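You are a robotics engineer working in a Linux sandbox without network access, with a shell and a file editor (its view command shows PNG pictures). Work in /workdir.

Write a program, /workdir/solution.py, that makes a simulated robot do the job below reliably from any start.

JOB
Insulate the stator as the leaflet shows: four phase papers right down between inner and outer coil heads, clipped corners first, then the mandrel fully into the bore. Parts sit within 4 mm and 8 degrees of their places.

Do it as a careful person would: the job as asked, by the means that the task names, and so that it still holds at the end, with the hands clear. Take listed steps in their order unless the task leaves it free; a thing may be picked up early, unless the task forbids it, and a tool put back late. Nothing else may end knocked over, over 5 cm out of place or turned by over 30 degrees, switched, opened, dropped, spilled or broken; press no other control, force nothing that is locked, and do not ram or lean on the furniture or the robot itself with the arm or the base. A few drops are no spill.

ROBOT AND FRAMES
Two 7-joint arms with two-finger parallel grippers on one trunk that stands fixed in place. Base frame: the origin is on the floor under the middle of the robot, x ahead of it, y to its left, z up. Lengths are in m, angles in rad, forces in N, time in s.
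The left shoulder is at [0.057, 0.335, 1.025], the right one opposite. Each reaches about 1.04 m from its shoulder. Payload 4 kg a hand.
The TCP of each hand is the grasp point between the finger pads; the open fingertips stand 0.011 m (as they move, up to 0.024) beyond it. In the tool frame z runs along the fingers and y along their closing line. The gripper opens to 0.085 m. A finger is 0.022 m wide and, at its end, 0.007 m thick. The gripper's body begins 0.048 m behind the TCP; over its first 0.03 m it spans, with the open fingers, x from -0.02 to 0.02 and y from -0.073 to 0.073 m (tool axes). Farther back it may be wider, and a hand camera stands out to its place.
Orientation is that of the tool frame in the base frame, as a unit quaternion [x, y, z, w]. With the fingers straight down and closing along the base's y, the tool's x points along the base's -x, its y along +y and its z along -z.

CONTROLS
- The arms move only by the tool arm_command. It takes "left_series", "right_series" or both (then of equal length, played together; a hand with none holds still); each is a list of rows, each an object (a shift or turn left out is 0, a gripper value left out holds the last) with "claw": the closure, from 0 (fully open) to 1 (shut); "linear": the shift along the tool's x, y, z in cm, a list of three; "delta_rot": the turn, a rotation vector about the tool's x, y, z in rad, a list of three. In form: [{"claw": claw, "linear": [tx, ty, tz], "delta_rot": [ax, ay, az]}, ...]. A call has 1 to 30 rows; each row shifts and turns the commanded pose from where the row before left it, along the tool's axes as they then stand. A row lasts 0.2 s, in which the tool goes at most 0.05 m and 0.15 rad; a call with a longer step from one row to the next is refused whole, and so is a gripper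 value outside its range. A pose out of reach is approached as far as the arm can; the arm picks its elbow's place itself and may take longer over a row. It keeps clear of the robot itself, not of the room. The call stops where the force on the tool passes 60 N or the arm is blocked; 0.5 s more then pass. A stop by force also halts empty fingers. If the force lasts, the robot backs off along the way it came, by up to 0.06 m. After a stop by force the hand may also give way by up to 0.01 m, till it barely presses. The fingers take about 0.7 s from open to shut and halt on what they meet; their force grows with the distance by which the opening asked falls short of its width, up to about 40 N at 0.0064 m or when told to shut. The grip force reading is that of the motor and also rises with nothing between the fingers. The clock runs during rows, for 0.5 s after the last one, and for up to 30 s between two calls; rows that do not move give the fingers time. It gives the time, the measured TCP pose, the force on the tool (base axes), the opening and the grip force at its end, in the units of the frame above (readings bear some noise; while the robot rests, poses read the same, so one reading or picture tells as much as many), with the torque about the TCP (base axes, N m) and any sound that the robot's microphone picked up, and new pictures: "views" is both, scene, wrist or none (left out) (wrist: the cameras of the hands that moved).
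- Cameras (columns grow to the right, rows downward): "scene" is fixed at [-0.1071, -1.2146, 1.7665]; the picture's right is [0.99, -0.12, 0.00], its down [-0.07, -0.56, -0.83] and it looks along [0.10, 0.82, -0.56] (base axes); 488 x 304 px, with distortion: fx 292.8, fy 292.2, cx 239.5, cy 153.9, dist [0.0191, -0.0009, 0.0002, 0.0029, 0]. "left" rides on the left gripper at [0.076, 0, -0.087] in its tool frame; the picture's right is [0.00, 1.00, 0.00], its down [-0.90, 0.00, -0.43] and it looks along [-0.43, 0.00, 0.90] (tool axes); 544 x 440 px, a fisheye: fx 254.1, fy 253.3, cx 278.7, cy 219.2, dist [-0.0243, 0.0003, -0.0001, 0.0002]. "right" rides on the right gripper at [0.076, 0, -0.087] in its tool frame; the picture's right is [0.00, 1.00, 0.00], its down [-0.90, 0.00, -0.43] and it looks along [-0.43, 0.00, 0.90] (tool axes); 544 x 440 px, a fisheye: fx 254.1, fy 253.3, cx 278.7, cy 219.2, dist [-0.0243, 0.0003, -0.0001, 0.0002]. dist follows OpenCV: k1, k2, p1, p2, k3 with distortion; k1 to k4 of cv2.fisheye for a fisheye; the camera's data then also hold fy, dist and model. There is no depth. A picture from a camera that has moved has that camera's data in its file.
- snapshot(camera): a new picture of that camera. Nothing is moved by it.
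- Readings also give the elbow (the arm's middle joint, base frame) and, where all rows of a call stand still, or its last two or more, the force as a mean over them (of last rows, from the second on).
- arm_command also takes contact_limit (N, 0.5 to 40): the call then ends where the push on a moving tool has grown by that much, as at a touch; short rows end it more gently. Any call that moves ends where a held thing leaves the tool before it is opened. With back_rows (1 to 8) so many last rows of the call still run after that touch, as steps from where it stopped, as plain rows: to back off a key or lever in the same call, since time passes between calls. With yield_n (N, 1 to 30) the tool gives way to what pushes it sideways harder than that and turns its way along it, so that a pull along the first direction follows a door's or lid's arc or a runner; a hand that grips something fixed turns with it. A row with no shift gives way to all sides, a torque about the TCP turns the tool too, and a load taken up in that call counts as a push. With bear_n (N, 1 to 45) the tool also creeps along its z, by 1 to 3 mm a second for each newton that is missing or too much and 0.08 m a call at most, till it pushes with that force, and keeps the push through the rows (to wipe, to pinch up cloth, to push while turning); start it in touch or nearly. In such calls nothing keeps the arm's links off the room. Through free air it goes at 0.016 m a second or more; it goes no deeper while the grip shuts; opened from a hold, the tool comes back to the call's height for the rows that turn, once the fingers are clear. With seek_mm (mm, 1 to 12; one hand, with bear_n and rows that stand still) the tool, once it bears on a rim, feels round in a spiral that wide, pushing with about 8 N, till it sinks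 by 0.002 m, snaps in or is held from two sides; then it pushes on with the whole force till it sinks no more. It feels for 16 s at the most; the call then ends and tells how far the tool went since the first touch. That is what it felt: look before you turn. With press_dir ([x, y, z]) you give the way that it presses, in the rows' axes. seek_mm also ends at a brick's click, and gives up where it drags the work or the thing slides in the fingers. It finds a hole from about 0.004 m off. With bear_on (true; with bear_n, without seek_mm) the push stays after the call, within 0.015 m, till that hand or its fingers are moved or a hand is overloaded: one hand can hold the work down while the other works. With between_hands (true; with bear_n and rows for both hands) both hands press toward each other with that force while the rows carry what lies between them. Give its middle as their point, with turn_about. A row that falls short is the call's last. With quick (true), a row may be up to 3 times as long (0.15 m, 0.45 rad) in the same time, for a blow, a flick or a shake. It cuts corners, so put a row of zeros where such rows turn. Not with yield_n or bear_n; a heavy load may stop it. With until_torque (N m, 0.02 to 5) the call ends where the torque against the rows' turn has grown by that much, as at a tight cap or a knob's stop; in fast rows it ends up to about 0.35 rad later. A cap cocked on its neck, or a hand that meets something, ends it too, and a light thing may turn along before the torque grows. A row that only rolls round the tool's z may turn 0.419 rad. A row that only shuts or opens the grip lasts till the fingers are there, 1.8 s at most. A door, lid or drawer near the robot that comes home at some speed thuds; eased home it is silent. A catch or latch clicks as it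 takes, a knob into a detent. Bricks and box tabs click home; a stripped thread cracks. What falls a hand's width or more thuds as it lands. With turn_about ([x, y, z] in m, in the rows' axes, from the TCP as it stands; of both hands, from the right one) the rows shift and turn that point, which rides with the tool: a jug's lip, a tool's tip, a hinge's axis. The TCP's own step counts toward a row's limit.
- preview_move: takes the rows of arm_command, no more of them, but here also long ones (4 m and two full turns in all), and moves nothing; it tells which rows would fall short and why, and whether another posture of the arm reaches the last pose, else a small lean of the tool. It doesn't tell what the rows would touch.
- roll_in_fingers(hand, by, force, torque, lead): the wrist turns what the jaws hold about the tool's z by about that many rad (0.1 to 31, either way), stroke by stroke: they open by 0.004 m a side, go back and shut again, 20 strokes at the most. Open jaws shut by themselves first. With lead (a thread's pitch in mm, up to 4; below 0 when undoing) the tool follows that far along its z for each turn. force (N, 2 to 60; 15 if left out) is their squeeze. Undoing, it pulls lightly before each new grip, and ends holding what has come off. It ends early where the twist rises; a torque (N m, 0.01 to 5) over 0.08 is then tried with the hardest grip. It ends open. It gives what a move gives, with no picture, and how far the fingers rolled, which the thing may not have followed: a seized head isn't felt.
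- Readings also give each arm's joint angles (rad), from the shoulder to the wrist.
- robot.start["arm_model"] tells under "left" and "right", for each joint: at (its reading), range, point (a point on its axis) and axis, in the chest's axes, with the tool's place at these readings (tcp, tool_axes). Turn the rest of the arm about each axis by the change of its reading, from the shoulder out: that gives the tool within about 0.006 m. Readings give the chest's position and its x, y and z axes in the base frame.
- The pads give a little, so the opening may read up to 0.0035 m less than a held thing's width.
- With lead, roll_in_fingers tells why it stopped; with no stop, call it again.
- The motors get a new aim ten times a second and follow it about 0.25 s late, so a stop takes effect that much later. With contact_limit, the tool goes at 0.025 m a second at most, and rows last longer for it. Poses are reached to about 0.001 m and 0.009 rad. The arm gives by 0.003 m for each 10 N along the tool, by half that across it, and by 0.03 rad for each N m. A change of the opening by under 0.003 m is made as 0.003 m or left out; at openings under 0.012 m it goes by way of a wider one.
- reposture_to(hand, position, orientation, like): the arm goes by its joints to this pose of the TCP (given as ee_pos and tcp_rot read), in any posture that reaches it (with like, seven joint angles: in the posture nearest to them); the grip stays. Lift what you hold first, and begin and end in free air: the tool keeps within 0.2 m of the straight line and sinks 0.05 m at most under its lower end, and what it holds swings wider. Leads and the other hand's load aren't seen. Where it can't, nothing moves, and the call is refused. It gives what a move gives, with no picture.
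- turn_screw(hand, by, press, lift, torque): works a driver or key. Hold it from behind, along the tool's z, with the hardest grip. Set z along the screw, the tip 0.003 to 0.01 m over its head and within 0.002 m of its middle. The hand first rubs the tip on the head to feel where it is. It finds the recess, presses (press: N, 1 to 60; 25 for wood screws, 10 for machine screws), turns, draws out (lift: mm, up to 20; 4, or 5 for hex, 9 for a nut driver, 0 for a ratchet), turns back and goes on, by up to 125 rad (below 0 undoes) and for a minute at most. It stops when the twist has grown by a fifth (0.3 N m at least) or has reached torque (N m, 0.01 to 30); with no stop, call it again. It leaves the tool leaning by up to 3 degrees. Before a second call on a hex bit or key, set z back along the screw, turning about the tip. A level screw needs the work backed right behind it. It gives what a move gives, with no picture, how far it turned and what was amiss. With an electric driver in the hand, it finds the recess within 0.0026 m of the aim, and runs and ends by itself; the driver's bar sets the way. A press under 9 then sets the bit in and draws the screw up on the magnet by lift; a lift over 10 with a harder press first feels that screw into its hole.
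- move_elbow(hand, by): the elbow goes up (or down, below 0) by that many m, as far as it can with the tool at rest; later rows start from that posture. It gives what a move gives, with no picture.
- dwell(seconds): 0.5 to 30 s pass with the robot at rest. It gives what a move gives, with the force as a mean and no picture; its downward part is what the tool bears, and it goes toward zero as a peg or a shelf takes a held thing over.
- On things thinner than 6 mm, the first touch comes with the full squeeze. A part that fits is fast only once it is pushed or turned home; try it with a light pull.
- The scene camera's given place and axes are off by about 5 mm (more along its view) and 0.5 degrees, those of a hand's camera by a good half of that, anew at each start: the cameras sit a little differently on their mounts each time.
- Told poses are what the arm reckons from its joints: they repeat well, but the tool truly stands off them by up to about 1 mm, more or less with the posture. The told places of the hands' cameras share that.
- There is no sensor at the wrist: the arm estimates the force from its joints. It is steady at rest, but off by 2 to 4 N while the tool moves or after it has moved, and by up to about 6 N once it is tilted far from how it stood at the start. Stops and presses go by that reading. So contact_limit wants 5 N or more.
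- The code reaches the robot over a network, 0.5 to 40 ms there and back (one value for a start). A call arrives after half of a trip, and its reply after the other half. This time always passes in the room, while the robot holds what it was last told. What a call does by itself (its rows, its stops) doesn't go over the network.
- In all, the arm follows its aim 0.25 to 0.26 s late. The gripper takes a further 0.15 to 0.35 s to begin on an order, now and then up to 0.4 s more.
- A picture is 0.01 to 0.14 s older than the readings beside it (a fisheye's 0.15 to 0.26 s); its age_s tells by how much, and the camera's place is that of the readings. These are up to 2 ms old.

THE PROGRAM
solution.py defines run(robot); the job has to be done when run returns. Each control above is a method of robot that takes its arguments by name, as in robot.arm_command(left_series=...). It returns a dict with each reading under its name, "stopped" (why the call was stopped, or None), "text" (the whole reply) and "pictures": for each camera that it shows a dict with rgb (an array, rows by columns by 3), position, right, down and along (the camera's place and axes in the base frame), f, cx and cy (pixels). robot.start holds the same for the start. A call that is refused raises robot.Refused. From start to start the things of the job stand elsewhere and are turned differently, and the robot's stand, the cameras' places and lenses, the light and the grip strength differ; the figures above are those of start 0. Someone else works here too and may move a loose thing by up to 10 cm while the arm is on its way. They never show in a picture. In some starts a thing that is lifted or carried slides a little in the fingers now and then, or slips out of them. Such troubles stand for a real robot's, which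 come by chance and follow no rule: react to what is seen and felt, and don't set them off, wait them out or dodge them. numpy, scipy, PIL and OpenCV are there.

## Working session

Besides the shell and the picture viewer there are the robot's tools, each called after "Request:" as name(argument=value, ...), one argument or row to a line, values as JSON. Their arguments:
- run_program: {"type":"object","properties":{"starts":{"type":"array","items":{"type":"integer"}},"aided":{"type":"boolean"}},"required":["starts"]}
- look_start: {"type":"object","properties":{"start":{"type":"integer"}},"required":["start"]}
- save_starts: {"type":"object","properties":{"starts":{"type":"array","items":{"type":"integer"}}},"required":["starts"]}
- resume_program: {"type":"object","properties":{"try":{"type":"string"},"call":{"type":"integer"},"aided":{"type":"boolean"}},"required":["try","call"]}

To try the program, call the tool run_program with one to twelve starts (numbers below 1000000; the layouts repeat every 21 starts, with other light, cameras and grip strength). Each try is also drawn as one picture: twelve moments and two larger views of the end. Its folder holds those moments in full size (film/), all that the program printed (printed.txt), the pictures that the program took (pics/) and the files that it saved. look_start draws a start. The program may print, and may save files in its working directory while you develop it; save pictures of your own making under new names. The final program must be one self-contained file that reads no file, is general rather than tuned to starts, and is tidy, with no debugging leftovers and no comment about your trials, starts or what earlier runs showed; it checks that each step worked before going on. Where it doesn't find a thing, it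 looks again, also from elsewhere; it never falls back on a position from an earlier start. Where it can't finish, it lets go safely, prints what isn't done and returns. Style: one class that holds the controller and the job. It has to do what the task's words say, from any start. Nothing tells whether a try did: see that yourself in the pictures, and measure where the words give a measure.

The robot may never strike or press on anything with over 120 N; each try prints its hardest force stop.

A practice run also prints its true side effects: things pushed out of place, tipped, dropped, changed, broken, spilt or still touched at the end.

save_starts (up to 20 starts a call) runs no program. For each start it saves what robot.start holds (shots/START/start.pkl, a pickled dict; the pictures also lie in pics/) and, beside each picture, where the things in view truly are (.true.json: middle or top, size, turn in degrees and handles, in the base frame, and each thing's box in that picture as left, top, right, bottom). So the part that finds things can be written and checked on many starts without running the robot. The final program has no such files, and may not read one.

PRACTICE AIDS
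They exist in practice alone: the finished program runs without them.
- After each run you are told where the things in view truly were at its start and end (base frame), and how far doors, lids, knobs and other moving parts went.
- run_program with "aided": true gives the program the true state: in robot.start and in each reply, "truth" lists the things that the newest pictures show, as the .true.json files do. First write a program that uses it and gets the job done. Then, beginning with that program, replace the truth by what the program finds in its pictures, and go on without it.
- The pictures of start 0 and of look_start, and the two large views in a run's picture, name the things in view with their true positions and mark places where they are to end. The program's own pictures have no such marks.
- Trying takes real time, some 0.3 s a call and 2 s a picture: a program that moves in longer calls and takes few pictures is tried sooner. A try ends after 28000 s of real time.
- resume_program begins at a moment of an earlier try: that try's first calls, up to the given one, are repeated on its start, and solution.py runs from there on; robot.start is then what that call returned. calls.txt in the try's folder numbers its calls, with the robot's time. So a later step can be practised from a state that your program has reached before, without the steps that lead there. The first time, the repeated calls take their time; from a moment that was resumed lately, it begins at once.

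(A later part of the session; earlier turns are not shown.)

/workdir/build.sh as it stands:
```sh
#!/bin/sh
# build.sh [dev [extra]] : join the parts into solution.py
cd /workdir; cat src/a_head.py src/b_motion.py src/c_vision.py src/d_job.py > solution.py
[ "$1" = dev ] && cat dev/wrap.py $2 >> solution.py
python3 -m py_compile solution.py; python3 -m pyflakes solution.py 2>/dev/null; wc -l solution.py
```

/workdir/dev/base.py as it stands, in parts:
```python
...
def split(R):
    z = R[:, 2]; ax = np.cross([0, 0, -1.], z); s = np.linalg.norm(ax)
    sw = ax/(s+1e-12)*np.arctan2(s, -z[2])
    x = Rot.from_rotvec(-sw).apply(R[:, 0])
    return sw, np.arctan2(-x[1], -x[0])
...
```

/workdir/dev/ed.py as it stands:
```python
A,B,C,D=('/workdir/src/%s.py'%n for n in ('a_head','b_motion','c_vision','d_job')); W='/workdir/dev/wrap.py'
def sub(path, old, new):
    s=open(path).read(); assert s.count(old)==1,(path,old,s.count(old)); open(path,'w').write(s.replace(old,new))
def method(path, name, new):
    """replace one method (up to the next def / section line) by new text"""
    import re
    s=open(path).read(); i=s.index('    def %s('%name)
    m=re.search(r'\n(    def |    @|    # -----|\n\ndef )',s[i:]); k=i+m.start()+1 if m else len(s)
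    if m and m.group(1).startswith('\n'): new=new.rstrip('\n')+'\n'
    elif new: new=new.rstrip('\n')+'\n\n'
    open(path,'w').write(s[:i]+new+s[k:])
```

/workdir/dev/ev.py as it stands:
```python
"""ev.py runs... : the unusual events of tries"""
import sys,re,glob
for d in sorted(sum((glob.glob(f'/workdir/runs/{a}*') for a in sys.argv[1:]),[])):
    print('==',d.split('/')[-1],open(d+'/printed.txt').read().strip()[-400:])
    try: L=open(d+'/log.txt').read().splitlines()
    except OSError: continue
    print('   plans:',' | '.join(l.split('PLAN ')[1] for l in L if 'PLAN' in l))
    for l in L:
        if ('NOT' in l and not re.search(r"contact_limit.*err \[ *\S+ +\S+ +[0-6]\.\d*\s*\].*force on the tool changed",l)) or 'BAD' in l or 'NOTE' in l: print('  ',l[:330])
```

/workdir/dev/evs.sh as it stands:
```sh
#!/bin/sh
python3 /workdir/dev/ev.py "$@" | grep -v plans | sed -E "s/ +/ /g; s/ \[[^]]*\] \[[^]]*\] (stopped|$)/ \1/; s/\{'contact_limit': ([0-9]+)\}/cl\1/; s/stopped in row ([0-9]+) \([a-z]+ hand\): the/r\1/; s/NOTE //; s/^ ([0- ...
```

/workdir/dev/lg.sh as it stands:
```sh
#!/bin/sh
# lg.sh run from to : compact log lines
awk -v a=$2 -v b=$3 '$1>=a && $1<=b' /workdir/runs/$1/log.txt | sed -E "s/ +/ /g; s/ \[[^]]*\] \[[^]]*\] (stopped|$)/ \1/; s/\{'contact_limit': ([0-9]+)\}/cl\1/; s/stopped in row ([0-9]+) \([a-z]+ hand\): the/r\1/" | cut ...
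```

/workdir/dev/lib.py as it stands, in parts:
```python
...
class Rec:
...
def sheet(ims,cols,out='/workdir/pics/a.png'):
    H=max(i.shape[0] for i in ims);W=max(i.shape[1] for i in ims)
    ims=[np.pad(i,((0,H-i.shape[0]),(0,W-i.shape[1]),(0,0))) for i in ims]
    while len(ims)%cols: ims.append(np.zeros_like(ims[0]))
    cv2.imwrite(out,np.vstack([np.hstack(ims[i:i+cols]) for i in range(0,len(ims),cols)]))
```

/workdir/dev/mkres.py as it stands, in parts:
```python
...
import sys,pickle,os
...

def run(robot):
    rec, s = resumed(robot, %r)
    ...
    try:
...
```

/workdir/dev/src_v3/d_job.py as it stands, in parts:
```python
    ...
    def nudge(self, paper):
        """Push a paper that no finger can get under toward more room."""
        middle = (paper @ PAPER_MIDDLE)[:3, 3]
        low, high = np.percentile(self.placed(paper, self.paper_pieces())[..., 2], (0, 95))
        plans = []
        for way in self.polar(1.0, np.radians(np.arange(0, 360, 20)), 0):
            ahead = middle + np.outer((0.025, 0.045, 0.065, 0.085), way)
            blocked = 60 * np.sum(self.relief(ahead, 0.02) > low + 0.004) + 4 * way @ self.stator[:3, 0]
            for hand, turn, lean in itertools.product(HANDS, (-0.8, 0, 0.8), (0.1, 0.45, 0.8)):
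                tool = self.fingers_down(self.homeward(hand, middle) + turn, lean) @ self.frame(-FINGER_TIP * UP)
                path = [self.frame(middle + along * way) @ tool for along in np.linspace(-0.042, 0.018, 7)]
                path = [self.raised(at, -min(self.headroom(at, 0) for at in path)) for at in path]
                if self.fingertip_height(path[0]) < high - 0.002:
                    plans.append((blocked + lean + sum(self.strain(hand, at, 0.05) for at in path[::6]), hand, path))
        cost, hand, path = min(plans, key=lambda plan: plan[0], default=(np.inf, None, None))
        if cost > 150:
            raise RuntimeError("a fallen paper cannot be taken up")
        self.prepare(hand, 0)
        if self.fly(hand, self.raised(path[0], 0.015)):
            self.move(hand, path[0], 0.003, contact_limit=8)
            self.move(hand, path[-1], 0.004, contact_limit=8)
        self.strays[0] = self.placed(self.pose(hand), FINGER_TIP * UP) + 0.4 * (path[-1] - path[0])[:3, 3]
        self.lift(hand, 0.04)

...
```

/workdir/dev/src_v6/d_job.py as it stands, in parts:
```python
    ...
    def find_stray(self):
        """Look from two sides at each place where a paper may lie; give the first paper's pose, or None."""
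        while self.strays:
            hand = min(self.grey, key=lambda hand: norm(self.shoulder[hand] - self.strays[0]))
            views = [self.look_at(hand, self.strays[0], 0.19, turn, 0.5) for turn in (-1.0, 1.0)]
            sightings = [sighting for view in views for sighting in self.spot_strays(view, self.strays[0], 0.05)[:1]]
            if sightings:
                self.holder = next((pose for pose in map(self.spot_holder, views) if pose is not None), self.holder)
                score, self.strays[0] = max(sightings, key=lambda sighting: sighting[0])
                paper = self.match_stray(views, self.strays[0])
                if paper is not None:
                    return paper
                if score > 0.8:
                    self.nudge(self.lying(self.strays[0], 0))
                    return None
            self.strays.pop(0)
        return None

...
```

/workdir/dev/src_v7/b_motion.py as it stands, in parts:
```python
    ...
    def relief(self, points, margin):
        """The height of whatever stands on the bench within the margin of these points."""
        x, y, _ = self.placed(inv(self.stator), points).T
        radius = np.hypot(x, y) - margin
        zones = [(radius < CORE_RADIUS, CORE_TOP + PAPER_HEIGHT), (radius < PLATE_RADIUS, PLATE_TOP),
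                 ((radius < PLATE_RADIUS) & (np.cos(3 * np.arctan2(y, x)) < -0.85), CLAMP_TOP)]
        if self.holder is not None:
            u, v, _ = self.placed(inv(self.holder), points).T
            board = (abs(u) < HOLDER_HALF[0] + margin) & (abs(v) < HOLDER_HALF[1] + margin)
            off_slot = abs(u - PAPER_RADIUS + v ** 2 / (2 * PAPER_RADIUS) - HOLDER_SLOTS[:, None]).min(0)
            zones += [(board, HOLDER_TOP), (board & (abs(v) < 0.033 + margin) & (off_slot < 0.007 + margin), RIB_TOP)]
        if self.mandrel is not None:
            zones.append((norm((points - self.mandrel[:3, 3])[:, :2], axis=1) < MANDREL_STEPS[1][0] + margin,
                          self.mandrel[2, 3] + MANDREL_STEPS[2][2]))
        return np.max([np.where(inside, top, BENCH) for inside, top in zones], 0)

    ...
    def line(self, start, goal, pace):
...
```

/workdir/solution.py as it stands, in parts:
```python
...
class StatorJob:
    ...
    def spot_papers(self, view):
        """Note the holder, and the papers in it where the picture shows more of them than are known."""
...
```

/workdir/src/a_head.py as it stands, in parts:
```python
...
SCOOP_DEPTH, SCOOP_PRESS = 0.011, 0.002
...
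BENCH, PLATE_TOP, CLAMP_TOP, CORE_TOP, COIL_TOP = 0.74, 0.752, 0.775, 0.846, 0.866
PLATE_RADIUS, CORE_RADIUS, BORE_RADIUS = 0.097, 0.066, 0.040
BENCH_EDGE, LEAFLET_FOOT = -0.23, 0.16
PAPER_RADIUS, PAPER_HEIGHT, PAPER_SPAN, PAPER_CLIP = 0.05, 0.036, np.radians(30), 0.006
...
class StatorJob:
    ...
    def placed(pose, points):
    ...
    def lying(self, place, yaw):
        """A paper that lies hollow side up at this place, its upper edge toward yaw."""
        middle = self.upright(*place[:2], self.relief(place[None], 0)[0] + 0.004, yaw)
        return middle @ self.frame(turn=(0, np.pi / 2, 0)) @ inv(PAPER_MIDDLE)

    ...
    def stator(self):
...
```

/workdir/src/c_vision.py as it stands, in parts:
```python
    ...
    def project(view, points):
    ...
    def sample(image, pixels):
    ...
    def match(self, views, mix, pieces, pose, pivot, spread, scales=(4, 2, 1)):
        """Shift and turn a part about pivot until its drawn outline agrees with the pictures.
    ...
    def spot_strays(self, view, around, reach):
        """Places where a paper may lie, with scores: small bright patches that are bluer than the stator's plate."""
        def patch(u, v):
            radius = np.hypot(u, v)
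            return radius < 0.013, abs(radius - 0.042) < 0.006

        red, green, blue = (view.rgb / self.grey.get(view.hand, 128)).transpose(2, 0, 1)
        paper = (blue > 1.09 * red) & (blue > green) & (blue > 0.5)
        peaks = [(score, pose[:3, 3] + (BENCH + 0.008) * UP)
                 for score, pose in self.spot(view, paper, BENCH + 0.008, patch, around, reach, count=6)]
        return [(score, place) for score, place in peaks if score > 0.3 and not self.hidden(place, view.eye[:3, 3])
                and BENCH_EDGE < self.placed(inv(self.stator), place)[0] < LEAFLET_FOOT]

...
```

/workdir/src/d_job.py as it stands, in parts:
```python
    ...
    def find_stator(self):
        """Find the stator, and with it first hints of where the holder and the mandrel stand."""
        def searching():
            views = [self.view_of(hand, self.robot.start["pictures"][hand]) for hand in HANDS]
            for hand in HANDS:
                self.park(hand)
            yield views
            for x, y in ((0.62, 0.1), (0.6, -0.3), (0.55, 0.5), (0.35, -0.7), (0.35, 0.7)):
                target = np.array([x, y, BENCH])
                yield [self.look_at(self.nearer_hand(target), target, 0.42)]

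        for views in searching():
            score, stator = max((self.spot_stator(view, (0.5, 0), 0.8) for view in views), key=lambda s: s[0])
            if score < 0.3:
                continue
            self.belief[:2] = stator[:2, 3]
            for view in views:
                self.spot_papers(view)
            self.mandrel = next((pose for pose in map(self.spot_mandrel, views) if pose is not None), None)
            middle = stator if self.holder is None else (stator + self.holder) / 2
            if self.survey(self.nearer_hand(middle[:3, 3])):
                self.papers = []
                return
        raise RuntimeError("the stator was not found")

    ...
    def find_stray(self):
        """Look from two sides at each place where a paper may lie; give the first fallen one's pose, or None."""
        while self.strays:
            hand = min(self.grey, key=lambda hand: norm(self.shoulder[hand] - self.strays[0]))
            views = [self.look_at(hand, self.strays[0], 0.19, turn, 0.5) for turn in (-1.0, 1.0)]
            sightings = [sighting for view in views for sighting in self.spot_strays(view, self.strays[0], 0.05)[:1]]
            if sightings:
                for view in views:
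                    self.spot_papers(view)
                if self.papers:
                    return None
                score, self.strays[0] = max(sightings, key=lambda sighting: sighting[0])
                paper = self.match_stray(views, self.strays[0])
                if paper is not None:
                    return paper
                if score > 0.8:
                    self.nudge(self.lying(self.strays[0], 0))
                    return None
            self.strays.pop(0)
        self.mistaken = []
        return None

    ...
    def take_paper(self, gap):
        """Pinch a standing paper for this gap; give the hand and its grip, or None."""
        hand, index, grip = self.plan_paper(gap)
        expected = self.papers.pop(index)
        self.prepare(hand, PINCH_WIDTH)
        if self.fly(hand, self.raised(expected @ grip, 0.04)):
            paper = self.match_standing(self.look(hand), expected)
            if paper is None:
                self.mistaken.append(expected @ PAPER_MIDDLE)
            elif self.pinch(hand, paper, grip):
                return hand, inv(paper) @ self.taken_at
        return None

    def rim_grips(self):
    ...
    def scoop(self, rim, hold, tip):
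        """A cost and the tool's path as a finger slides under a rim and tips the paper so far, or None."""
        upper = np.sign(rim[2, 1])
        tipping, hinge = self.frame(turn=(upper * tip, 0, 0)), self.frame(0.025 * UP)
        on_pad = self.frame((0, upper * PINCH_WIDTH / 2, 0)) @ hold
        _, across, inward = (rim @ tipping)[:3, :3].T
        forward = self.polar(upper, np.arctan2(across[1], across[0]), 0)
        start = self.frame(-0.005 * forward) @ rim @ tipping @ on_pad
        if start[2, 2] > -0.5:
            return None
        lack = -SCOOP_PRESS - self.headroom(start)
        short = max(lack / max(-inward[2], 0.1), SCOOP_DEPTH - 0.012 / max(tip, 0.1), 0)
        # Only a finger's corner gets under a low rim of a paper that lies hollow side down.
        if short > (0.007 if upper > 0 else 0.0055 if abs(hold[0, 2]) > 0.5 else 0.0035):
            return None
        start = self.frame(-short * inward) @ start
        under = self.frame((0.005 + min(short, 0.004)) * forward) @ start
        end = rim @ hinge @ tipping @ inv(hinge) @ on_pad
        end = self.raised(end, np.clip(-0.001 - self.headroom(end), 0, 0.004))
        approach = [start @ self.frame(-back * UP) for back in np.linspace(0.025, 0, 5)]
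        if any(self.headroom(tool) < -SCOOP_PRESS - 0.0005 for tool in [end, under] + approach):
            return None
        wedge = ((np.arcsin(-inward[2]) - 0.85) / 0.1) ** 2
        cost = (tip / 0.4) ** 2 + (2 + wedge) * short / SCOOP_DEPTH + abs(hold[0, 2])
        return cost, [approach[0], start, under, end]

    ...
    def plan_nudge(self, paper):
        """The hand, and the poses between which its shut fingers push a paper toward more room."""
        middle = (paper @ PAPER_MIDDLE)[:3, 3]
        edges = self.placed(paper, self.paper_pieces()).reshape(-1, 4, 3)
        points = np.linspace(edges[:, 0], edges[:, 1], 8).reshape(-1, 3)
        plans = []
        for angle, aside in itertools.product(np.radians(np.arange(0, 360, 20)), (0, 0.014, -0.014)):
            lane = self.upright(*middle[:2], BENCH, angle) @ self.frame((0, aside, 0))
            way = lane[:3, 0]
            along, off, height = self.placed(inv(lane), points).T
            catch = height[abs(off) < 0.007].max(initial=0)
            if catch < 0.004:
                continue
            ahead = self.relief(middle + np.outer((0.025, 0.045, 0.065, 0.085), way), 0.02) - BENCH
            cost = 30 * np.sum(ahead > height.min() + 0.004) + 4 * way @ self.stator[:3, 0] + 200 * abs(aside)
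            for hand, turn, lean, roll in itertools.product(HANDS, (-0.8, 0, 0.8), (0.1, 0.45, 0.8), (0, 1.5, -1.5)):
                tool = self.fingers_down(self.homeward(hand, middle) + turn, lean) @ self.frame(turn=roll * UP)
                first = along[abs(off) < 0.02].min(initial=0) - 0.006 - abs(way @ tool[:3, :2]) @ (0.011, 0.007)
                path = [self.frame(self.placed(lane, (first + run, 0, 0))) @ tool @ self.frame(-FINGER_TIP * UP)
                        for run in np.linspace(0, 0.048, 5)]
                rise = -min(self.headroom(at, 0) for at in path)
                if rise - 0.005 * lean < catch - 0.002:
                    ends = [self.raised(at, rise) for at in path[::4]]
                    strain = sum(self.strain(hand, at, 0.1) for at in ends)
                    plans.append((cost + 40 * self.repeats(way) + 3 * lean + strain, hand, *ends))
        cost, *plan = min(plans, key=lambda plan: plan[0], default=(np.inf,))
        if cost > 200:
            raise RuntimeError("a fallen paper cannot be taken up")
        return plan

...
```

```bash
cd /workdir && sh dev/lg.sh 048_start229 120 150 180 | grep "match\|PLAN\|spot" | head -24
```

```text
131 713.3 spot patch [(1.0, [0.491, 0.12])]
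131 713.3 spot patch [(1.0, [0.491, 0.117])]
131 713.3 spot board [(0.95, [0.697, 0.211]), (0.58, [0.777, 0.207]), (0.39, [0.617, 0.215])]
131 713.3 match holder [0.6972 0.212 0.752 ] yaw -3.0 tilt 0.0 c 47 l 0.85 moved [-0.1 1.2 0. ] [ 0. 0. -0.1] TRUE-est [ 1.8 -0. 0. ] -3.0 0
131 713.3 match holder [0.7737 0.2082 0.752 ] yaw -2.9 tilt 0.0 c 33 l 0.70 moved [-3.6 1.2 0. ] [ 0. 0. -0.1] TRUE-est [-74.7 3.8 0. ] -3.0 0
131 713.3 match curved [0.763 0.207 0.77 ] yaw -2.3 tilt 0.0 c 31 l 0.77 moved [ 4.8 -1.6 0. ] [0. 0. 0.7] TRUE-est [ -46. -177. 94.] 1.0 0
131 713.3 spot board [(0.4, [0.585, -0.217]), (0.4, [0.625, -0.145])]
131 713.3 PLAN left left 0 lean 25 at 20
140 730.0 match curved [0.6696 0.0777 0.864 ] yaw 89.8 tilt 0.0 c 8 l 0.18 moved [ 0.1 -0.1 0. ] [ 0. 0. -0.1] TRUE-est [ 47.4 -47.7 0. ] 1.0 0
140 730.0 match curved [0.6697 0.0773 0.872 ] yaw 89.7 tilt 0.0 c 5 l 0.14 moved [-0.2 -0. 0. ] [ 0. 0. -0.2] TRUE-est [ 47.3 -47.3 -8. ] 1.0 0
140 730.0 match curved [0.6696 0.0775 0.88 ] yaw 89.8 tilt 0.0 c -2 l -0.06 moved [-0.1 -0.1 0. ] [ 0. 0. -0.1] TRUE-est [ 47.4 -47.5 -16. ] 1.0 0
144 736.3 match curved [0.6697 0.0777 0.864 ] yaw 89.8 tilt 0.0 c 9 l 0.18 moved [ 0.1 -0.1 0. ] [ 0. 0. -0.1] TRUE-est [ 47.3 -47.7 0. ] 1.0 0
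144 736.3 match curved [0.6697 0.0774 0.872 ] yaw 89.8 tilt 0.0 c 5 l 0.13 moved [-0.2 -0. 0. ] [ 0. 0. -0.1] TRUE-est [ 47.3 -47.4 -8. ] 1.0 0
144 736.3 match curved [0.6696 0.0776 0.88 ] yaw 89.9 tilt 0.0 c -2 l -0.07 moved [-0.1 -0.1 0. ] [0. 0. 0.] TRUE-est [ 47.4 -47.6 -16. ] 1.0 0
144 736.3 match curved [0.6715 0.0775 0.864 ] yaw 87.9 tilt 0.0 c -9 l -0.27 moved [-0.1 -0.4 0. ] [ 0. 0. -2.] TRUE-est [ 45.5 -47.5 0. ] 1.0 0
144 736.3 match curved [0.6707 0.0779 0.872 ] yaw 88.7 tilt 0.0 c -1 l -0.05 moved [ 0.3 -0.2 0. ] [ 0. 0. -1.2] TRUE-est [ 46.3 -47.9 -8. ] 1.0 0
144 736.3 match curved [0.6663 0.0775 0.88 ] yaw 93.4 tilt 0.0 c -6 l -0.18 moved [-0.1 0.4 0. ] [0. 0. 3.5] TRUE-est [-43.3 -48.5 -16. ] 180.0 0
148 741.0 match curved [0.6697 0.0777 0.864 ] yaw 89.8 tilt 0.0 c 9 l 0.18 moved [ 0.1 -0.1 0. ] [ 0. 0. -0.1] TRUE-est [ 47.3 -47.7 0. ] 1.0 0
148 741.0 match curved [0.6697 0.0774 0.872 ] yaw 89.8 tilt 0.0 c 5 l 0.13 moved [-0.2 -0.1 0. ] [ 0. 0. -0.1] TRUE-est [ 47.3 -47.4 -8. ] 1.0 0
148 741.0 match curved [0.6696 0.0776 0.88 ] yaw 89.9 tilt 0.0 c -2 l -0.06 moved [-0.1 -0.1 0. ] [0. 0. 0.] TRUE-est [ 47.4 -47.6 -16. ] 1.0 0
148 741.0 match curved [0.6715 0.0775 0.864 ] yaw 88.1 tilt 0.0 c -9 l -0.27 moved [-0.2 -0.4 0. ] [ 0. 0. -1.8] TRUE-est [ 45.5 -47.5 0. ] 1.0 0
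148 741.0 match curved [0.6707 0.0779 0.872 ] yaw 88.8 tilt 0.0 c -1 l -0.05 moved [ 0.3 -0.2 0. ] [ 0. 0. -1.1] TRUE-est [ 46.3 -47.9 -8. ] 1.0 0
148 741.0 match curved [0.6663 0.0775 0.88 ] yaw 93.3 tilt 0.0 c -6 l -0.18 moved [-0.1 0.4 0. ] [0. 0. 3.4] TRUE-est [-43.3 -48.5 -16. ] 180.0 0
```

```bash
cd /workdir && python3 - <<'EOF'
import glob,re
import numpy as np
T=[];F=[]
for f in sorted(glob.glob('/workdir/runs/0[234]*/log.txt')):
    if f.split('/')[-2][:3]<'028': continue
    for l in open(f):
        m=re.match(r'\s*(\d+)\s+[\d.]+ match curved \[(.*?)\] yaw \S+ tilt 0.0 c (-?\d+) l (\S+) moved \[(.*?)\] \[.*?\] TRUE-est \[(.*?)\]',l)
        if m:
            p=list(map(float,m.group(2).split())); c=int(m.group(3)); L=float(m.group(4)); e=np.linalg.norm(list(map(float,m.group(6).split()))); mv=np.linalg.norm(list(map(float,m.group(5).split())))
            if abs(p[2]-0.77)<0.001 and L>0.7 and c>20 and mv<8:
                (T if e<8 else F).append((c,L,f.split('/')[-2],int(m.group(1)),round(e)))
print(len(T),np.percentile([t[0] for t in T],[0,0.5,1,2,5,10,50]),np.percentile([t[1] for t in T],[0,0.5,1,2,5,10,50]))
print(sorted(T)[:12]); print(len(F),sorted(F,key=lambda t:-t[0])[:40])
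EOF
```

```text
1031 [32.   37.15 39.3  43.   48.   53.   72.  ] [0.71  0.71  0.75  0.77  0.835 0.88  0.95 ]
[(32, 0.83, '044_start223', 20, 1), (34, 0.78, '039_start69', 5, 6), (34, 0.88, '044_start223', 20, 2), (35, 0.74, '044_start224', 4, 5), (37, 0.86, '043_start216', 20, 1), (37, 0.89, '034_start61', 22, 0), (38, 0.83, '030_start6', 120, 0), (38, 0.84, '045_start226', 4, 6), (39, 0.86, '039_start68', 4, 2), (39, 0.86, '040_start68', 4, 2), (39, 0.86, '040_start78', 268, 1), (40, 0.84, '040_start71', 4, 4)]
47 [(96, 0.94, '041_start74', 3, 9), (86, 0.95, '041_start74', 3, 9), (82, 0.91, '041_start74', 3, 9), (73, 0.94, '034_start59', 4, 10), (69, 0.95, '030_start5', 5, 10), (69, 0.95, '031_start5', 5, 10), (65, 0.94, '031_start5', 5, 9), (65, 0.95, '034_start59', 4, 10), (64, 0.94, '030_start5', 5, 10), (63, 0.92, '031_start5', 5, 8), (63, 0.83, '032_start8', 318, 10), (63, 0.81, '032_start8', 450, 10), (62, 0.82, '032_start8', 186, 10), (62, 0.81, '032_start8', 219, 10), (62, 0.81, '032_start8', 549, 10), (62, 0.93, '034_start59', 4, 11), (61, 0.81, '032_start8', 153, 10), (61, 0.81, '032_start8', 285, 9), (60, 0.82, '032_start8', 252, 10), (60, 0.81, '032_start8', 384, 10), (60, 0.81, '032_start8', 417, 9), (60, 0.81, '032_start8', 483, 10), (59, 0.82, '032_start8', 516, 9), (59, 0.81, '032_start8', 584, 9), (59, 0.93, '034_start59', 4, 10), (59, 0.93, '039_start63', 4, 9), (58, 0.94, '030_start5', 5, 9), (58, 0.94, '031_start5', 5, 9), (58, 0.82, '032_start8', 351, 9), (58, 0.95, '039_start63', 4, 11), (57, 0.93, '043_start220', 4, 11), (56, 0.95, '043_start220', 4, 11), (53, 0.71, '029_start0', 4, 550), (53, 0.94, '043_start220', 4, 11), (52, 0.9, '039_start63', 4, 8), (52, 0.93, '039_start63', 4, 9), (52, 0.92, '043_start220', 4, 12), (48, 0.78, '043_start225',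 144, 557), (45, 0.76, '043_start220', 4, 12), (44, 0.72, '043_start220', 4, 11)]
```

```bash
cd /workdir && cat > dev/e22.py <<'EOF'
import sys; sys.path.insert(0,'/workdir/dev')
from ed import *
sub(D,'''                for view in views:
                    self.spot_papers(view)
                if self.papers:
                    return None
                score,''','''                self.holder = next((pose for pose in map(self.spot_holder, views) if pose is not None), self.holder)
                score,''')
sub(D,'''                if paper is not None:
                    return paper
                if score > 0.8:''','''                if paper is None:
                    for view in views:
                        self.spot_papers(view)
                if paper is not None or self.papers:
                    return paper
                if score > 0.8:''')
EOF
python3 dev/e22.py; sed -n '/def find_stray/,/def find_mandrel/p' src/d_job.py; ./build.sh dev dev/x_stray.py; printf '\nSEED, COUNT = 7, 3\n' >> solution.py
```

```text
    def find_stray(self):
        """Look from two sides at each place where a paper may lie; give the first fallen one's pose, or None."""
        while self.strays:
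            hand = min(self.grey, key=lambda hand: norm(self.shoulder[hand] - self.strays[0]))
            views = [self.look_at(hand, self.strays[0], 0.19, turn, 0.5) for turn in (-1.0, 1.0)]
            sightings = [sighting for view in views for sighting in self.spot_strays(view, self.strays[0], 0.05)[:1]]
            if sightings:
                self.holder = next((pose for pose in map(self.spot_holder, views) if pose is not None), self.holder)
                score, self.strays[0] = max(sightings, key=lambda sighting: sighting[0])
                paper = self.match_stray(views, self.strays[0])
                if paper is None:
                    for view in views:
                        self.spot_papers(view)
                if paper is not None or self.papers:
                    return paper
                if score > 0.8:
                    self.nudge(self.lying(self.strays[0], 0))
                    return None
            self.strays.pop(0)
        self.mistaken = []
        return None

    def find_mandrel(self):
1542 solution.py
```

Request:
run_program(
  starts=[230,231,232,235,236,237],
  aided=true,
)

```text
start 230: the program ran to its end; ended at 1985 s after 1071 calls; force stops 0; side effects: none; picture: runs/050_start230/film.png
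truly, at the start (base frame, m): curved phase paper middle [0.605, 0.149, 0.77], turned 25.0 degrees; curved phase paper middle [0.641, 0.166, 0.77], turned 25.0 degrees; curved phase paper middle [0.677, 0.183, 0.77], turned 25.0 degrees; curved phase paper middle [0.713, 0.2, 0.77], turned 25.0 degrees; short stepped mandrel middle [0.635, -0.258, 0.793], turned 177.0 degrees; phase paper holder middle [0.658, 0.174, 0.752], turned 25.0 degrees; cream terminal board middle [0.66, 0.43, 0.751], turned -10.0 degrees
truly, at the end (base frame, m): curved phase paper middle [0.72, 0.026, 0.864], turned 90.0 degrees; curved phase paper middle [0.72, -0.067, 0.864], turned -90.0 degrees; curved phase paper middle [0.673, -0.019, 0.864], turned 179.0 degrees; curved phase paper middle [0.766, -0.02, 0.864], turned 0.0 degrees; short stepped mandrel middle [0.635, -0.258, 0.793], turned 177.0 degrees; phase paper holder middle [0.647, 0.178, 0.752], turned 22.0 degrees; cream terminal board middle [0.66, 0.43, 0.751], turned -10.0 degrees; leaflet middle [0.975, -0.031, 0.873], turned -82.0 degrees; ball bearing middle [0.61, -0.49, 0.744], turned -90.0 degrees
truly, parts that move: brown spares mailer right inner wall turns from 90 (shut) to 0 (open) degrees: 0 at the start, 0 to 0 on the way, 0 at the end; brown spares mailer right wall top turns from 90 (shut) to 0 (open) degrees: 0 at the start, 0 to 0 on the way, 0 at the end; brown spares mailer right outer wall turns from 90 (shut) to 0 (open) degrees: -0 at the start, -0 to -0 on the way, -0 at the end; brown spares mailer right back ear turns from 90 (shut) to 0 (open) degrees: 0 at the start, 0 to 0 on the way, 0 at the end; brown spares mailer right front ear turns from 90 (shut) to 0 (open) degrees: -0 at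 the start, -0 to -0 on the way, -0 at the end; brown spares mailer right lid wing turns from 90 (shut) to 0 (open) degrees: 0 at the start, 0 to 0 on the way, 0 at the end
['ok 513s 0.7', 'ok 265s 1.1', 'ok 380s 0.7', 'ERR [1.0, 0.3, 0.7, 0.7] 264.0']

start 231: the program ran to its end; ended at 1059 s after 560 calls; force stops 0; side effects: none; picture: runs/050_start231/film.png
truly, at the start (base frame, m): curved phase paper middle [0.528, 0.207, 0.77], turned -24.0 degrees; curved phase paper middle [0.565, 0.191, 0.77], turned -24.0 degrees; curved phase paper middle [0.601, 0.174, 0.77], turned -24.0 degrees; curved phase paper middle [0.638, 0.158, 0.77], turned -24.0 degrees; short stepped mandrel middle [0.641, -0.29, 0.793], turned 126.0 degrees; phase paper holder middle [0.582, 0.183, 0.752], turned -24.0 degrees
truly, at the end (base frame, m): curved phase paper middle [0.623, -0.02, 0.864], turned 178.0 degrees; curved phase paper middle [0.67, -0.067, 0.864], turned -90.0 degrees; curved phase paper middle [0.667, 0.027, 0.864], turned 92.0 degrees; curved phase paper middle [0.717, -0.021, 0.864], turned 2.0 degrees; short stepped mandrel middle [0.641, -0.29, 0.793], turned 126.0 degrees; phase paper holder middle [0.58, 0.18, 0.752], turned -24.0 degrees; cream terminal board middle [0.61, 0.43, 0.751], turned -10.0 degrees; ball bearing middle [0.56, -0.49, 0.744], turned -90.0 degrees; leaflet middle [0.972, -0.105, 0.873], turned -96.0 degrees; ball bearing middle [0.56, -0.56, 0.744], turned -90.0 degrees; preload washer middle [0.56, -0.64, 0.759], turned -90.0 degrees
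truly, parts that move: brown spares mailer right front ear turns from 90 (shut) to 0 (open) degrees: -0 at the start, -0 to -0 on the way, -0 at the end; brown spares mailer right inner wall turns from 90 (shut) to 0 (open) degrees: 0 at the start, 0 to 0 on the way, 0 at the end; brown spares mailer right wall top turns from 90 (shut) to 0 (open) degrees: 0 at the start, 0 to 0 on the way, 0 at the end; brown spares mailer right outer wall turns from 90 (shut) to 0 (open) degrees: -0 at the start, -0 to -0 on the way, -0 at the end; brown spares mailer right back ear turns from 90 (shut) to 0 (open) degrees: 0 at the start, 0 to 0 on the way, 0 at the end; brown spares mailer right lid wing turns from 90 (shut) to 0 (open) degrees: 0 at the start, 0 to 0 on the way, 0 at the end; brown spares mailer front wall turns from 90 (shut) to 0 (open) degrees: 0 at the start, 0 to 0 on the way, 0 at the end
['ok 252s 2.1', 'ok 364s 2.1', 'ok 166s 3.1', 'ERR [0.3, 0.3, 1.0, 3.1] 282.1']

start 232: the program ran to its end; ended at 684 s after 384 calls; force stops 0; side effects: none; picture: runs/050_start232/film.png
truly, at the start (base frame, m): curved phase paper middle [0.606, 0.071, 0.77], turned -9.0 degrees; curved phase paper middle [0.646, 0.065, 0.77], turned -9.0 degrees; curved phase paper middle [0.686, 0.059, 0.77], turned -9.0 degrees; curved phase paper middle [0.725, 0.053, 0.77], turned -9.0 degrees; short stepped mandrel middle [0.746, -0.27, 0.793], turned -70.0 degrees; cream terminal board middle [0.61, 0.33, 0.751], turned -10.0 degrees; phase paper holder middle [0.664, 0.062, 0.752], turned -9.0 degrees; brown spares mailer right inner wall middle [0.6, 0.448, 0.741], turned to 0.0 degrees (shut 90.0, open 0.0); brown spares mailer right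 wall top middle [0.6, 0.48, 0.741], turned to 0.0 degrees (shut 90.0, open 0.0)
truly, at the end (base frame, m): curved phase paper middle [0.67, -0.167, 0.864], turned -92.0 degrees; curved phase paper middle [0.623, -0.121, 0.864], turned -180.0 degrees; curved phase paper middle [0.669, -0.074, 0.864], turned 91.0 degrees; curved phase paper middle [0.717, -0.122, 0.864], turned -1.0 degrees; short stepped mandrel middle [0.746, -0.27, 0.793], turned -70.0 degrees; phase paper holder middle [0.667, 0.055, 0.752], turned -11.0 degrees; leaflet middle [0.952, -0.062, 0.873], turned -92.0 degrees; ball bearing middle [0.56, -0.59, 0.744], turned -90.0 degrees; cage rotor middle [0.77, -0.61, 0.822], turned -90.0 degrees; ball bearing middle [0.56, -0.66, 0.744], turned -90.0 degrees; rotor holder middle [0.77, -0.61, 0.765], turned -90.0 degrees
truly, parts that move: brown spares mailer right inner wall turns from 90 (shut) to 0 (open) degrees: 0 at the start, 0 to 0 on the way, 0 at the end; brown spares mailer right wall top turns from 90 (shut) to 0 (open) degrees: 0 at the start, 0 to 0 on the way, 0 at the end; brown spares mailer right front ear turns from 90 (shut) to 0 (open) degrees: -0 at the start, -0 to -0 on the way, -0 at the end; brown spares mailer right outer wall turns from 90 (shut) to 0 (open) degrees: -0 at the start, -0 to -0 on the way, -0 at the end; brown spares mailer front wall turns from 90 (shut) to 0 (open) degrees: 0 at the start, 0 to 0 on the way, 0 at the end
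['ok 151s 1.0', 'ok 92s 2.1', 'ok 180s 1.2', 'ERR [1.0, 0.3, 2.1, 1.2] 184.7']

start 235: the program ran to its end; ended at 329 s after 220 calls; force stops 0; side effects: none; picture: runs/050_start235/film.png
truly, at the start (base frame, m): curved phase paper middle [0.538, 0.212, 0.77], turned 11.0 degrees; curved phase paper middle [0.578, 0.219, 0.77], turned 11.0 degrees; curved phase paper middle [0.617, 0.227, 0.77], turned 11.0 degrees; curved phase paper middle [0.656, 0.234, 0.77], turned 11.0 degrees; short stepped mandrel middle [0.747, -0.201, 0.793], turned -173.0 degrees; phase paper holder middle [0.596, 0.223, 0.752], turned 11.0 degrees
truly, at the end (base frame, m): curved phase paper middle [0.494, 0.219, 0.746], turned 5.0 degrees; curved phase paper middle [0.674, 0.03, 0.864], turned 179.0 degrees; curved phase paper middle [0.722, -0.018, 0.864], turned -88.0 degrees; curved phase paper middle [0.767, 0.028, 0.864], turned 1.0 degrees; short stepped mandrel middle [0.747, -0.201, 0.793], turned -173.0 degrees; phase paper holder middle [0.593, 0.22, 0.752], turned 12.0 degrees; ball bearing middle [0.61, -0.44, 0.744], turned -90.0 degrees; brass spacer middle [0.7, -0.43, 0.744], turned -90.0 degrees; ball bearing middle [0.61, -0.51, 0.744], turned -90.0 degrees; preload washer middle [0.61, -0.59, 0.759], turned -90.0 degrees; leaflet middle [0.979, -0.049, 0.873], turned -91.0 degrees
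truly, parts that move: brown spares mailer right inner wall turns from 90 (shut) to 0 (open) degrees: 0 at the start, 0 to 0 on the way, 0 at the end; brown spares mailer right wall top turns from 90 (shut) to 0 (open) degrees: 0 at the start, 0 to 0 on the way, 0 at the end; brown spares mailer right outer wall turns from 90 (shut) to 0 (open) degrees: -0 at the start, -0 to -0 on the way, -0 at the end; brown spares mailer right back ear turns from 90 (shut) to 0 (open) degrees: 0 at the start, 0 to 0 on the way, 0 at the end; brown spares mailer right front ear turns from 90 (shut) to 0 (open) degrees: -0 at the start, -0 to -0 on the way, -0 at the end
['FAIL no paper was found']

start 236: the program ran to its end; ended at 1104 s after 542 calls; force stops 0; side effects: none; picture: runs/050_start236/film.png
truly, at the start (base frame, m): curved phase paper middle [0.514, 0.231, 0.77], turned -15.0 degrees; curved phase paper middle [0.553, 0.221, 0.77], turned -15.0 degrees; curved phase paper middle [0.591, 0.211, 0.77], turned -15.0 degrees; curved phase paper middle [0.63, 0.2, 0.77], turned -15.0 degrees; short stepped mandrel middle [0.552, -0.197, 0.793], turned -60.0 degrees; phase paper holder middle [0.57, 0.216, 0.752], turned -15.0 degrees; cream terminal board middle [0.61, 0.48, 0.751], turned -10.0 degrees
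truly, at the end (base frame, m): curved phase paper middle [0.623, 0.029, 0.864], turned -179.0 degrees; curved phase paper middle [0.671, -0.018, 0.864], turned -89.0 degrees; curved phase paper middle [0.67, 0.077, 0.864], turned 90.0 degrees; curved phase paper middle [0.717, 0.028, 0.864], turned -2.0 degrees; short stepped mandrel middle [0.552, -0.197, 0.793], turned -60.0 degrees; phase paper holder middle [0.566, 0.219, 0.752], turned -15.0 degrees; leaflet middle [0.966, 0.069, 0.873], turned -86.0 degrees; ball bearing middle [0.56, -0.44, 0.744], turned -90.0 degrees; ball bearing middle [0.56, -0.51, 0.744], turned -90.0 degrees; preload washer middle [0.56, -0.59, 0.759], turned -90.0 degrees; washer rest middle [0.56, -0.59, 0.749], turned -90.0 degrees; cream terminal board middle [0.61, 0.48, 0.751], turned -10.0 degrees
truly, parts that move: brown spares mailer right inner wall turns from 90 (shut) to 0 (open) degrees: 0 at the start, 0 to 0 on the way, 0 at the end; brown spares mailer right wall top turns from 90 (shut) to 0 (open) degrees: 0 at the start, 0 to 0 on the way, 0 at the end; brown spares mailer right front ear turns from 90 (shut) to 0 (open) degrees: -0 at the start, -0 to -0 on the way, -0 at the end; brown spares mailer right outer wall turns from 90 (shut) to 0 (open) degrees: -0 at the start, -0 to -0 on the way, -0 at the end; brown spares mailer right back ear turns from 90 (shut) to 0 (open) degrees: 0 at the start, 0 to 0 on the way, 0 at the end
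['ok 542s 0.3', 'ok 325s 1.7']

start 237: the program ran to its end; ended at 885 s after 486 calls; force stops 0; side effects: none; picture: runs/050_start237/film.png
truly, at the start (base frame, m): curved phase paper middle [0.583, 0.192, 0.77], turned 16.0 degrees; curved phase paper middle [0.622, 0.202, 0.77], turned 16.0 degrees; curved phase paper middle [0.66, 0.213, 0.77], turned 16.0 degrees; curved phase paper middle [0.699, 0.224, 0.77], turned 16.0 degrees; short stepped mandrel middle [0.657, -0.152, 0.793], turned -78.0 degrees; phase paper holder middle [0.64, 0.207, 0.752], turned 16.0 degrees; cream terminal board middle [0.61, 0.48, 0.751], turned -10.0 degrees
truly, at the end (base frame, m): curved phase paper middle [0.668, 0.076, 0.864], turned 91.0 degrees; curved phase paper middle [0.717, 0.028, 0.864], turned 0.0 degrees; curved phase paper middle [0.623, 0.03, 0.864], turned -178.0 degrees; curved phase paper middle [0.671, -0.017, 0.864], turned -89.0 degrees; short stepped mandrel middle [0.657, -0.152, 0.793], turned -78.0 degrees; phase paper holder middle [0.639, 0.209, 0.752], turned 15.0 degrees; ball bearing middle [0.56, -0.44, 0.744], turned -90.0 degrees; ball bearing middle [0.56, -0.51, 0.744], turned -90.0 degrees; preload washer middle [0.56, -0.59, 0.759], turned -90.0 degrees; washer rest middle [0.56, -0.59, 0.749], turned -90.0 degrees
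truly, parts that move: brown spares mailer right inner wall turns from 90 (shut) to 0 (open) degrees: 0 at the start, 0 to 0 on the way, 0 at the end; brown spares mailer right wall top turns from 90 (shut) to 0 (open) degrees: 0 at the start, 0 to 0 on the way, 0 at the end; brown spares mailer right back ear turns from 90 (shut) to 0 (open) degrees: 0 at the start, 0 to 0 on the way, 0 at the end; brown spares mailer right outer wall turns from 90 (shut) to 0 (open) degrees: -0 at the start, -0 to -0 on the way, -0 at the end; brown spares mailer right front ear turns from 90 (shut) to 0 (open) degrees: -0 at the start, -0 to -0 on the way, -0 at the end
['ok 258s 0.3', 'ok 271s 1.0', 'ok 104s 2.1', 'ERR [0.3, 1.0, 2.0, 2.1] 197.9']
```

```bash
cd /workdir && sh dev/evs.sh 050_start235 | tail -8; sh dev/lg.sh 050_start235 160 220 170 | grep "spot patch\|stray fit\|NOTE\|cl8" | tail -22; sh dev/lg.sh 050_start231 520 560 170 | grep "match curved \[0.66.*0.02.* 0.864\|NOTE\|INSP" | tail -8
```

```text
== 050_start235 ['FAIL no paper was found']
131 ---- DROP 0 [0.5623 0.1948]
172 262.4 spot patch [(1.0, [0.486, 0.218]), (0.97, [0.747, -0.082])]
172 262.4 spot patch [(1.0, [0.492, 0.218])]
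172 262.4 spot patch [(0.86, [0.696, -0.199]), (0.82, [0.735, -0.19]), (0.71, [0.786, -0.142]), (0.61, [0.621, -0.145]), (0.38, [1.071, -0.049])]
172 262.4 spot patch [(0.99, [0.807, 0.047]), (0.97, [0.735, 0.116]), (0.9, [0.903, 0.155]), (0.83, [0.903, 0.113])]
180 275.9 spot patch [(1.0, [0.487, 0.219])]
180 275.9 spot patch [(1.0, [0.487, 0.219])]
196 294.8 spot patch [(1.0, [0.486, 0.218]), (0.97, [0.75, -0.085])]
196 294.8 spot patch [(1.0, [0.492, 0.218])]
196 294.8 spot patch [(0.87, [0.681, -0.202]), (0.83, [0.735, -0.193]), (0.73, [0.621, -0.142]), (0.7, [0.786, -0.142])]
196 294.8 spot patch [(0.99, [0.804, 0.047]), (0.97, [0.735, 0.113]), (0.89, [0.9, 0.155]), (0.81, [0.9, 0.113])]
204 310.1 spot patch [(1.0, [0.484, 0.219])]
204 310.1 spot patch [(1.0, [0.487, 0.219])]
220 329.3 spot patch [(1.0, [0.486, 0.218]), (0.97, [0.75, -0.085])]
220 329.3 spot patch [(1.0, [0.489, 0.218])]
220 329.3 spot patch [(0.86, [0.681, -0.202]), (0.83, [0.735, -0.19]), (0.71, [0.786, -0.142]), (0.63, [0.621, -0.145])]
220 329.3 spot patch [(0.98, [0.801, 0.047]), (0.97, [0.735, 0.113]), (0.9, [0.9, 0.152]), (0.82, [0.9, 0.11])]
552 1049.8 match curved [0.6691 0.0257 0.864 ] yaw 91.7 tilt 0.0 c 29 l 0.75 moved [0.3 0.1 0. ] [0. 0. 1.8] TRUE-est [-2.1 1.3 0. ] 92.0 0
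552 1049.8 match curved [0.6691 0.0257 0.864 ] yaw 91.2 tilt 0.0 c 44 l 0.81 moved [0.3 0.5 0. ] [0. 0. 1.2] TRUE-est [-2.1 1.3 0. ] 92.0 0
552 1049.8 match curved [0.6691 0.0258 0.864 ] yaw 91.2 tilt 0.0 c 51 l 0.81 moved [0.4 0.5 0. ] [0. 0. 1.3] TRUE-est [-2.1 1.2 0. ] 92.0 0
552 1049.8 INSPECT ['left'] 0
552 1049.8 NOTE ok 166s 3.1
556 1053.0 match curved [0.6689 0.0256 0.864 ] yaw 91.4 tilt 0.0 c 44 l 0.81 moved [0.2 0.6 0. ] [0. 0. 1.4] TRUE-est [-1.9 1.4 0. ] 92.0 0
556 1053.0 match curved [0.6689 0.0256 0.864 ] yaw 91.4 tilt 0.0 c 44 l 0.81 moved [0.2 0.6 0. ] [0. 0. 1.4] TRUE-est [-1.9 1.4 0. ] 92.0 0
560 1059.4 INSPECT ['near', 'right', 'far', 'left'] 0
```

```bash
cd /workdir && python3 - <<'EOF'
exec(open('/workdir/dev/lib.py').read())
ims=[]
for name,call in (('050_start235',160),('050_start232',None),('044_start225',None)):
    R=Rec(name); j=R.job
    cs=[c for c in R.shots if call is None or c>=call][:4] if call else R.shots[3:7]
    acc=0;n=0
    for c in cs:
        v=R.view(c); x,y=np.meshgrid(np.arange(0.2,-0.36,-0.002),np.arange(0.45,-0.45,-0.002),indexing='ij')
        px=j.project(v,j.placed(j.stator,np.stack([x,y,np.full_like(x,BENCH)],-1))); w=j.sample(v.clear,px)[...,None]
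        acc=acc+j.sample(v.rgb,px)*w; n=n+w
    im=np.clip(acc/np.maximum(n,1e-3),0,255).astype(np.uint8)[...,::-1].copy()
    for xx in (-0.23,-0.26): cv2.line(im,(0,int((0.2-xx)/0.002)),(450,int((0.2-xx)/0.002)),(0,255,255),1)
    ims.append(im)
sheet(ims,3)
EOF
```

```text
(no output)
```

View /workdir/pics/a.png

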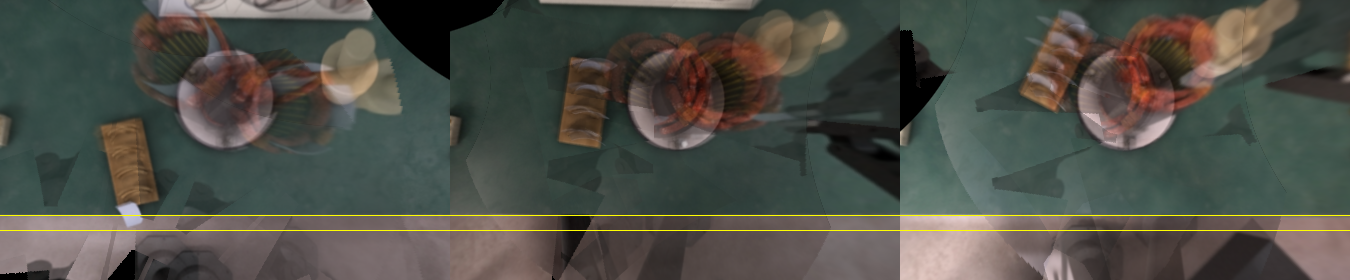

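```bash
cd /workdir && cat > dev/e23.py <<'EOF'
import sys; sys.path.insert(0,'/workdir/dev')
from ed import *
sub(C,'''and BENCH_EDGE < self.placed''','''and BENCH_EDGE - 0.012 < self.placed''')
sub(D,'''            ahead = self.relief(middle + np.outer((0.025, 0.045, 0.065, 0.085), way), 0.02) - BENCH
            cost = 30 * np.sum(ahead > height.min() + 0.004) + 4 * way @ self.stator[:3, 0] + 200 * abs(aside)
''','''            ahead = middle + np.outer((0.025, 0.045, 0.065, 0.085), way)
            barred = self.relief(ahead, 0.02) > BENCH + height.min() + 0.004
            brink = self.placed(inv(self.stator), ahead)[:, 0] < BENCH_EDGE
            cost = 30 * barred.sum() + 60 * brink.sum() + 4 * way @ self.stator[:3, 0] + 200 * abs(aside)
''')
EOF
python3 dev/e23.py; python3 dev/mkres.py 050_start235; sed -n 128,140p runs/050_start235/calls.txt | tr '\n' ';'
```

```text
1535 solution.py
128 195.2 s arm_command;129 201.7 s arm_command;130 203.6 s arm_command;131 204.3 s arm_command;132 205.8 s arm_command;133 211.2 s arm_command;134 211.9 s arm_command;135 212.9 s dwell;136 212.9 s snapshot;137 215.2 s arm_command;138 215.9 s arm_command;139 216.9 s dwell;140 217.0 s snapshot;
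```

Request:
resume_program(
  try="050_start235",
  call=160,
  aided=true,
)

```text
start 235: the program ran to its end; ended at 383 s after 89 calls; force stops 0; side effects: ph paper0 on the floor; picture: runs/051_start235/film.png
truly, at the start (base frame, m): curved phase paper middle [0.538, 0.212, 0.77], turned 11.0 degrees; curved phase paper middle [0.578, 0.219, 0.77], turned 11.0 degrees; curved phase paper middle [0.617, 0.227, 0.77], turned 11.0 degrees; curved phase paper middle [0.656, 0.234, 0.77], turned 11.0 degrees; short stepped mandrel middle [0.747, -0.201, 0.793], turned -173.0 degrees; phase paper holder middle [0.596, 0.223, 0.752], turned 11.0 degrees
truly, at the end (base frame, m): curved phase paper middle [0.557, 0.138, 0.004], turned -24.0 degrees; curved phase paper middle [0.674, 0.03, 0.864], turned 179.0 degrees; curved phase paper middle [0.722, -0.018, 0.864], turned -88.0 degrees; curved phase paper middle [0.767, 0.028, 0.864], turned 1.0 degrees; short stepped mandrel middle [0.747, -0.201, 0.793], turned -173.0 degrees; phase paper holder middle [0.593, 0.22, 0.752], turned 12.0 degrees; ball bearing middle [0.61, -0.44, 0.744], turned -90.0 degrees; brass spacer middle [0.7, -0.43, 0.744], turned -90.0 degrees; ball bearing middle [0.61, -0.51, 0.744], turned -90.0 degrees; preload washer middle [0.61, -0.59, 0.759], turned -90.0 degrees; leaflet middle [0.979, -0.049, 0.873], turned -91.0 degrees
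truly, parts that move: brown spares mailer right inner wall turns from 90 (shut) to 0 (open) degrees: 0 at the start, 0 to 0 on the way, 0 at the end; brown spares mailer right wall top turns from 90 (shut) to 0 (open) degrees: 0 at the start, 0 to 0 on the way, 0 at the end; brown spares mailer right outer wall turns from 90 (shut) to 0 (open) degrees: -0 at the start, -0 to -0 on the way, -0 at the end; brown spares mailer right back ear turns from 90 (shut) to 0 (open) degrees: 0 at the start, 0 to 0 on the way, 0 at the end; brown spares mailer right front ear turns from 90 (shut) to 0 (open) degrees: -0 at the start, -0 to -0 on the way, -0 at the end
insulate('left'); print('ok', s.state['time_s'] - t0)
    ~~~~~~~~~~^^^^^^^^
  File "solution.py", line 1233, in insulate
    raise RuntimeError("no paper was found")
RuntimeError: no paper was found
```

```bash
cd /workdir && sh dev/evs.sh 051 | tail -20
```

```text
== 051_start235 insulate('left'); print('ok', s.state['time_s'] - t0)
 ~~~~~~~~~~^^^^^^^^
 File "solution.py", line 1233, in insulate
 raise RuntimeError("no paper was found")
RuntimeError: no paper was found
54 stray [0.4942 0.2181 0.7482] up [-0.9 -0.42 -0.13] yaw 109
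54 scoop 14.2 left tip [ 46. -19. 44.] dir [0.4 0.9 0.3] serve 100
```

```bash
cd /workdir && cat > dev/e24.py <<'EOF'
import sys; sys.path.insert(0,'/workdir/dev')
from ed import *
sub(B,'''        """The height of whatever stands on the bench within the margin of these points."""''',
'''        """The height of the bench, or of whatever stands on it, within the margin of these points."""''')
sub(B,'''        zones = [(radius < CORE_RADIUS, CORE_TOP + PAPER_HEIGHT), (radius < PLATE_RADIUS, PLATE_TOP),
''','''        zones = [(x > BENCH_EDGE - 0.004 - margin, BENCH),
                 (radius < CORE_RADIUS, CORE_TOP + PAPER_HEIGHT), (radius < PLATE_RADIUS, PLATE_TOP),
''')
sub(B,'''np.where(inside, top, BENCH) for inside''','''np.where(inside, top, 0.0) for inside''')
sub(D,'''            brink = self.placed(inv(self.stator), ahead)[:, 0] < BENCH_EDGE
''','''            brink = self.relief(ahead, 0) < BENCH
''')
sub(D,'''        cost = (tip / 0.4) ** 2 + (2 + wedge) * short / SCOOP_DEPTH + abs(hold[0, 2])
''','''        brink = self.relief(rim[None, :3, 3] + 0.06 * forward, 0)[0] < BENCH
        cost = (tip / 0.4) ** 2 + (2 + wedge) * short / SCOOP_DEPTH + abs(hold[0, 2]) + 20 * brink
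''')
sub(A,'''self.relief(place[None], 0)[0] + 0.004, yaw)''','''self.relief(place[None], 0).max(initial=BENCH) + 0.004, yaw)''')
EOF
python3 dev/e24.py; python3 dev/mkres.py 050_start235; grep -n "relief(" src/*.py | cut -c1-170
```

```text
1537 solution.py
src/a_head.py:130:        middle = self.upright(*place[:2], self.relief(place[None], 0).max(initial=BENCH) + 0.004, yaw)
src/b_motion.py:41:    def relief(self, points, margin):
src/b_motion.py:61:        return np.any(self.relief(points, 0.012) > points[:, 2])
src/b_motion.py:69:        return np.min(centres[:, 2] - balls[:, 3] - self.relief(centres, balls[:, 3] + 0.001))
src/c_vision.py:280:            fit.sunk = np.max(self.relief(points, -0.003) - points[:, 2])
src/d_job.py:245:        brink = self.relief(rim[None, :3, 3] + 0.06 * forward, 0)[0] < BENCH
src/d_job.py:277:            barred = self.relief(ahead, 0.02) > BENCH + height.min() + 0.004
src/d_job.py:278:            brink = self.relief(ahead, 0) < BENCH
src/d_job.py:311:        places = [place for place in places[self.relief(places, 0.035) == BENCH]
```

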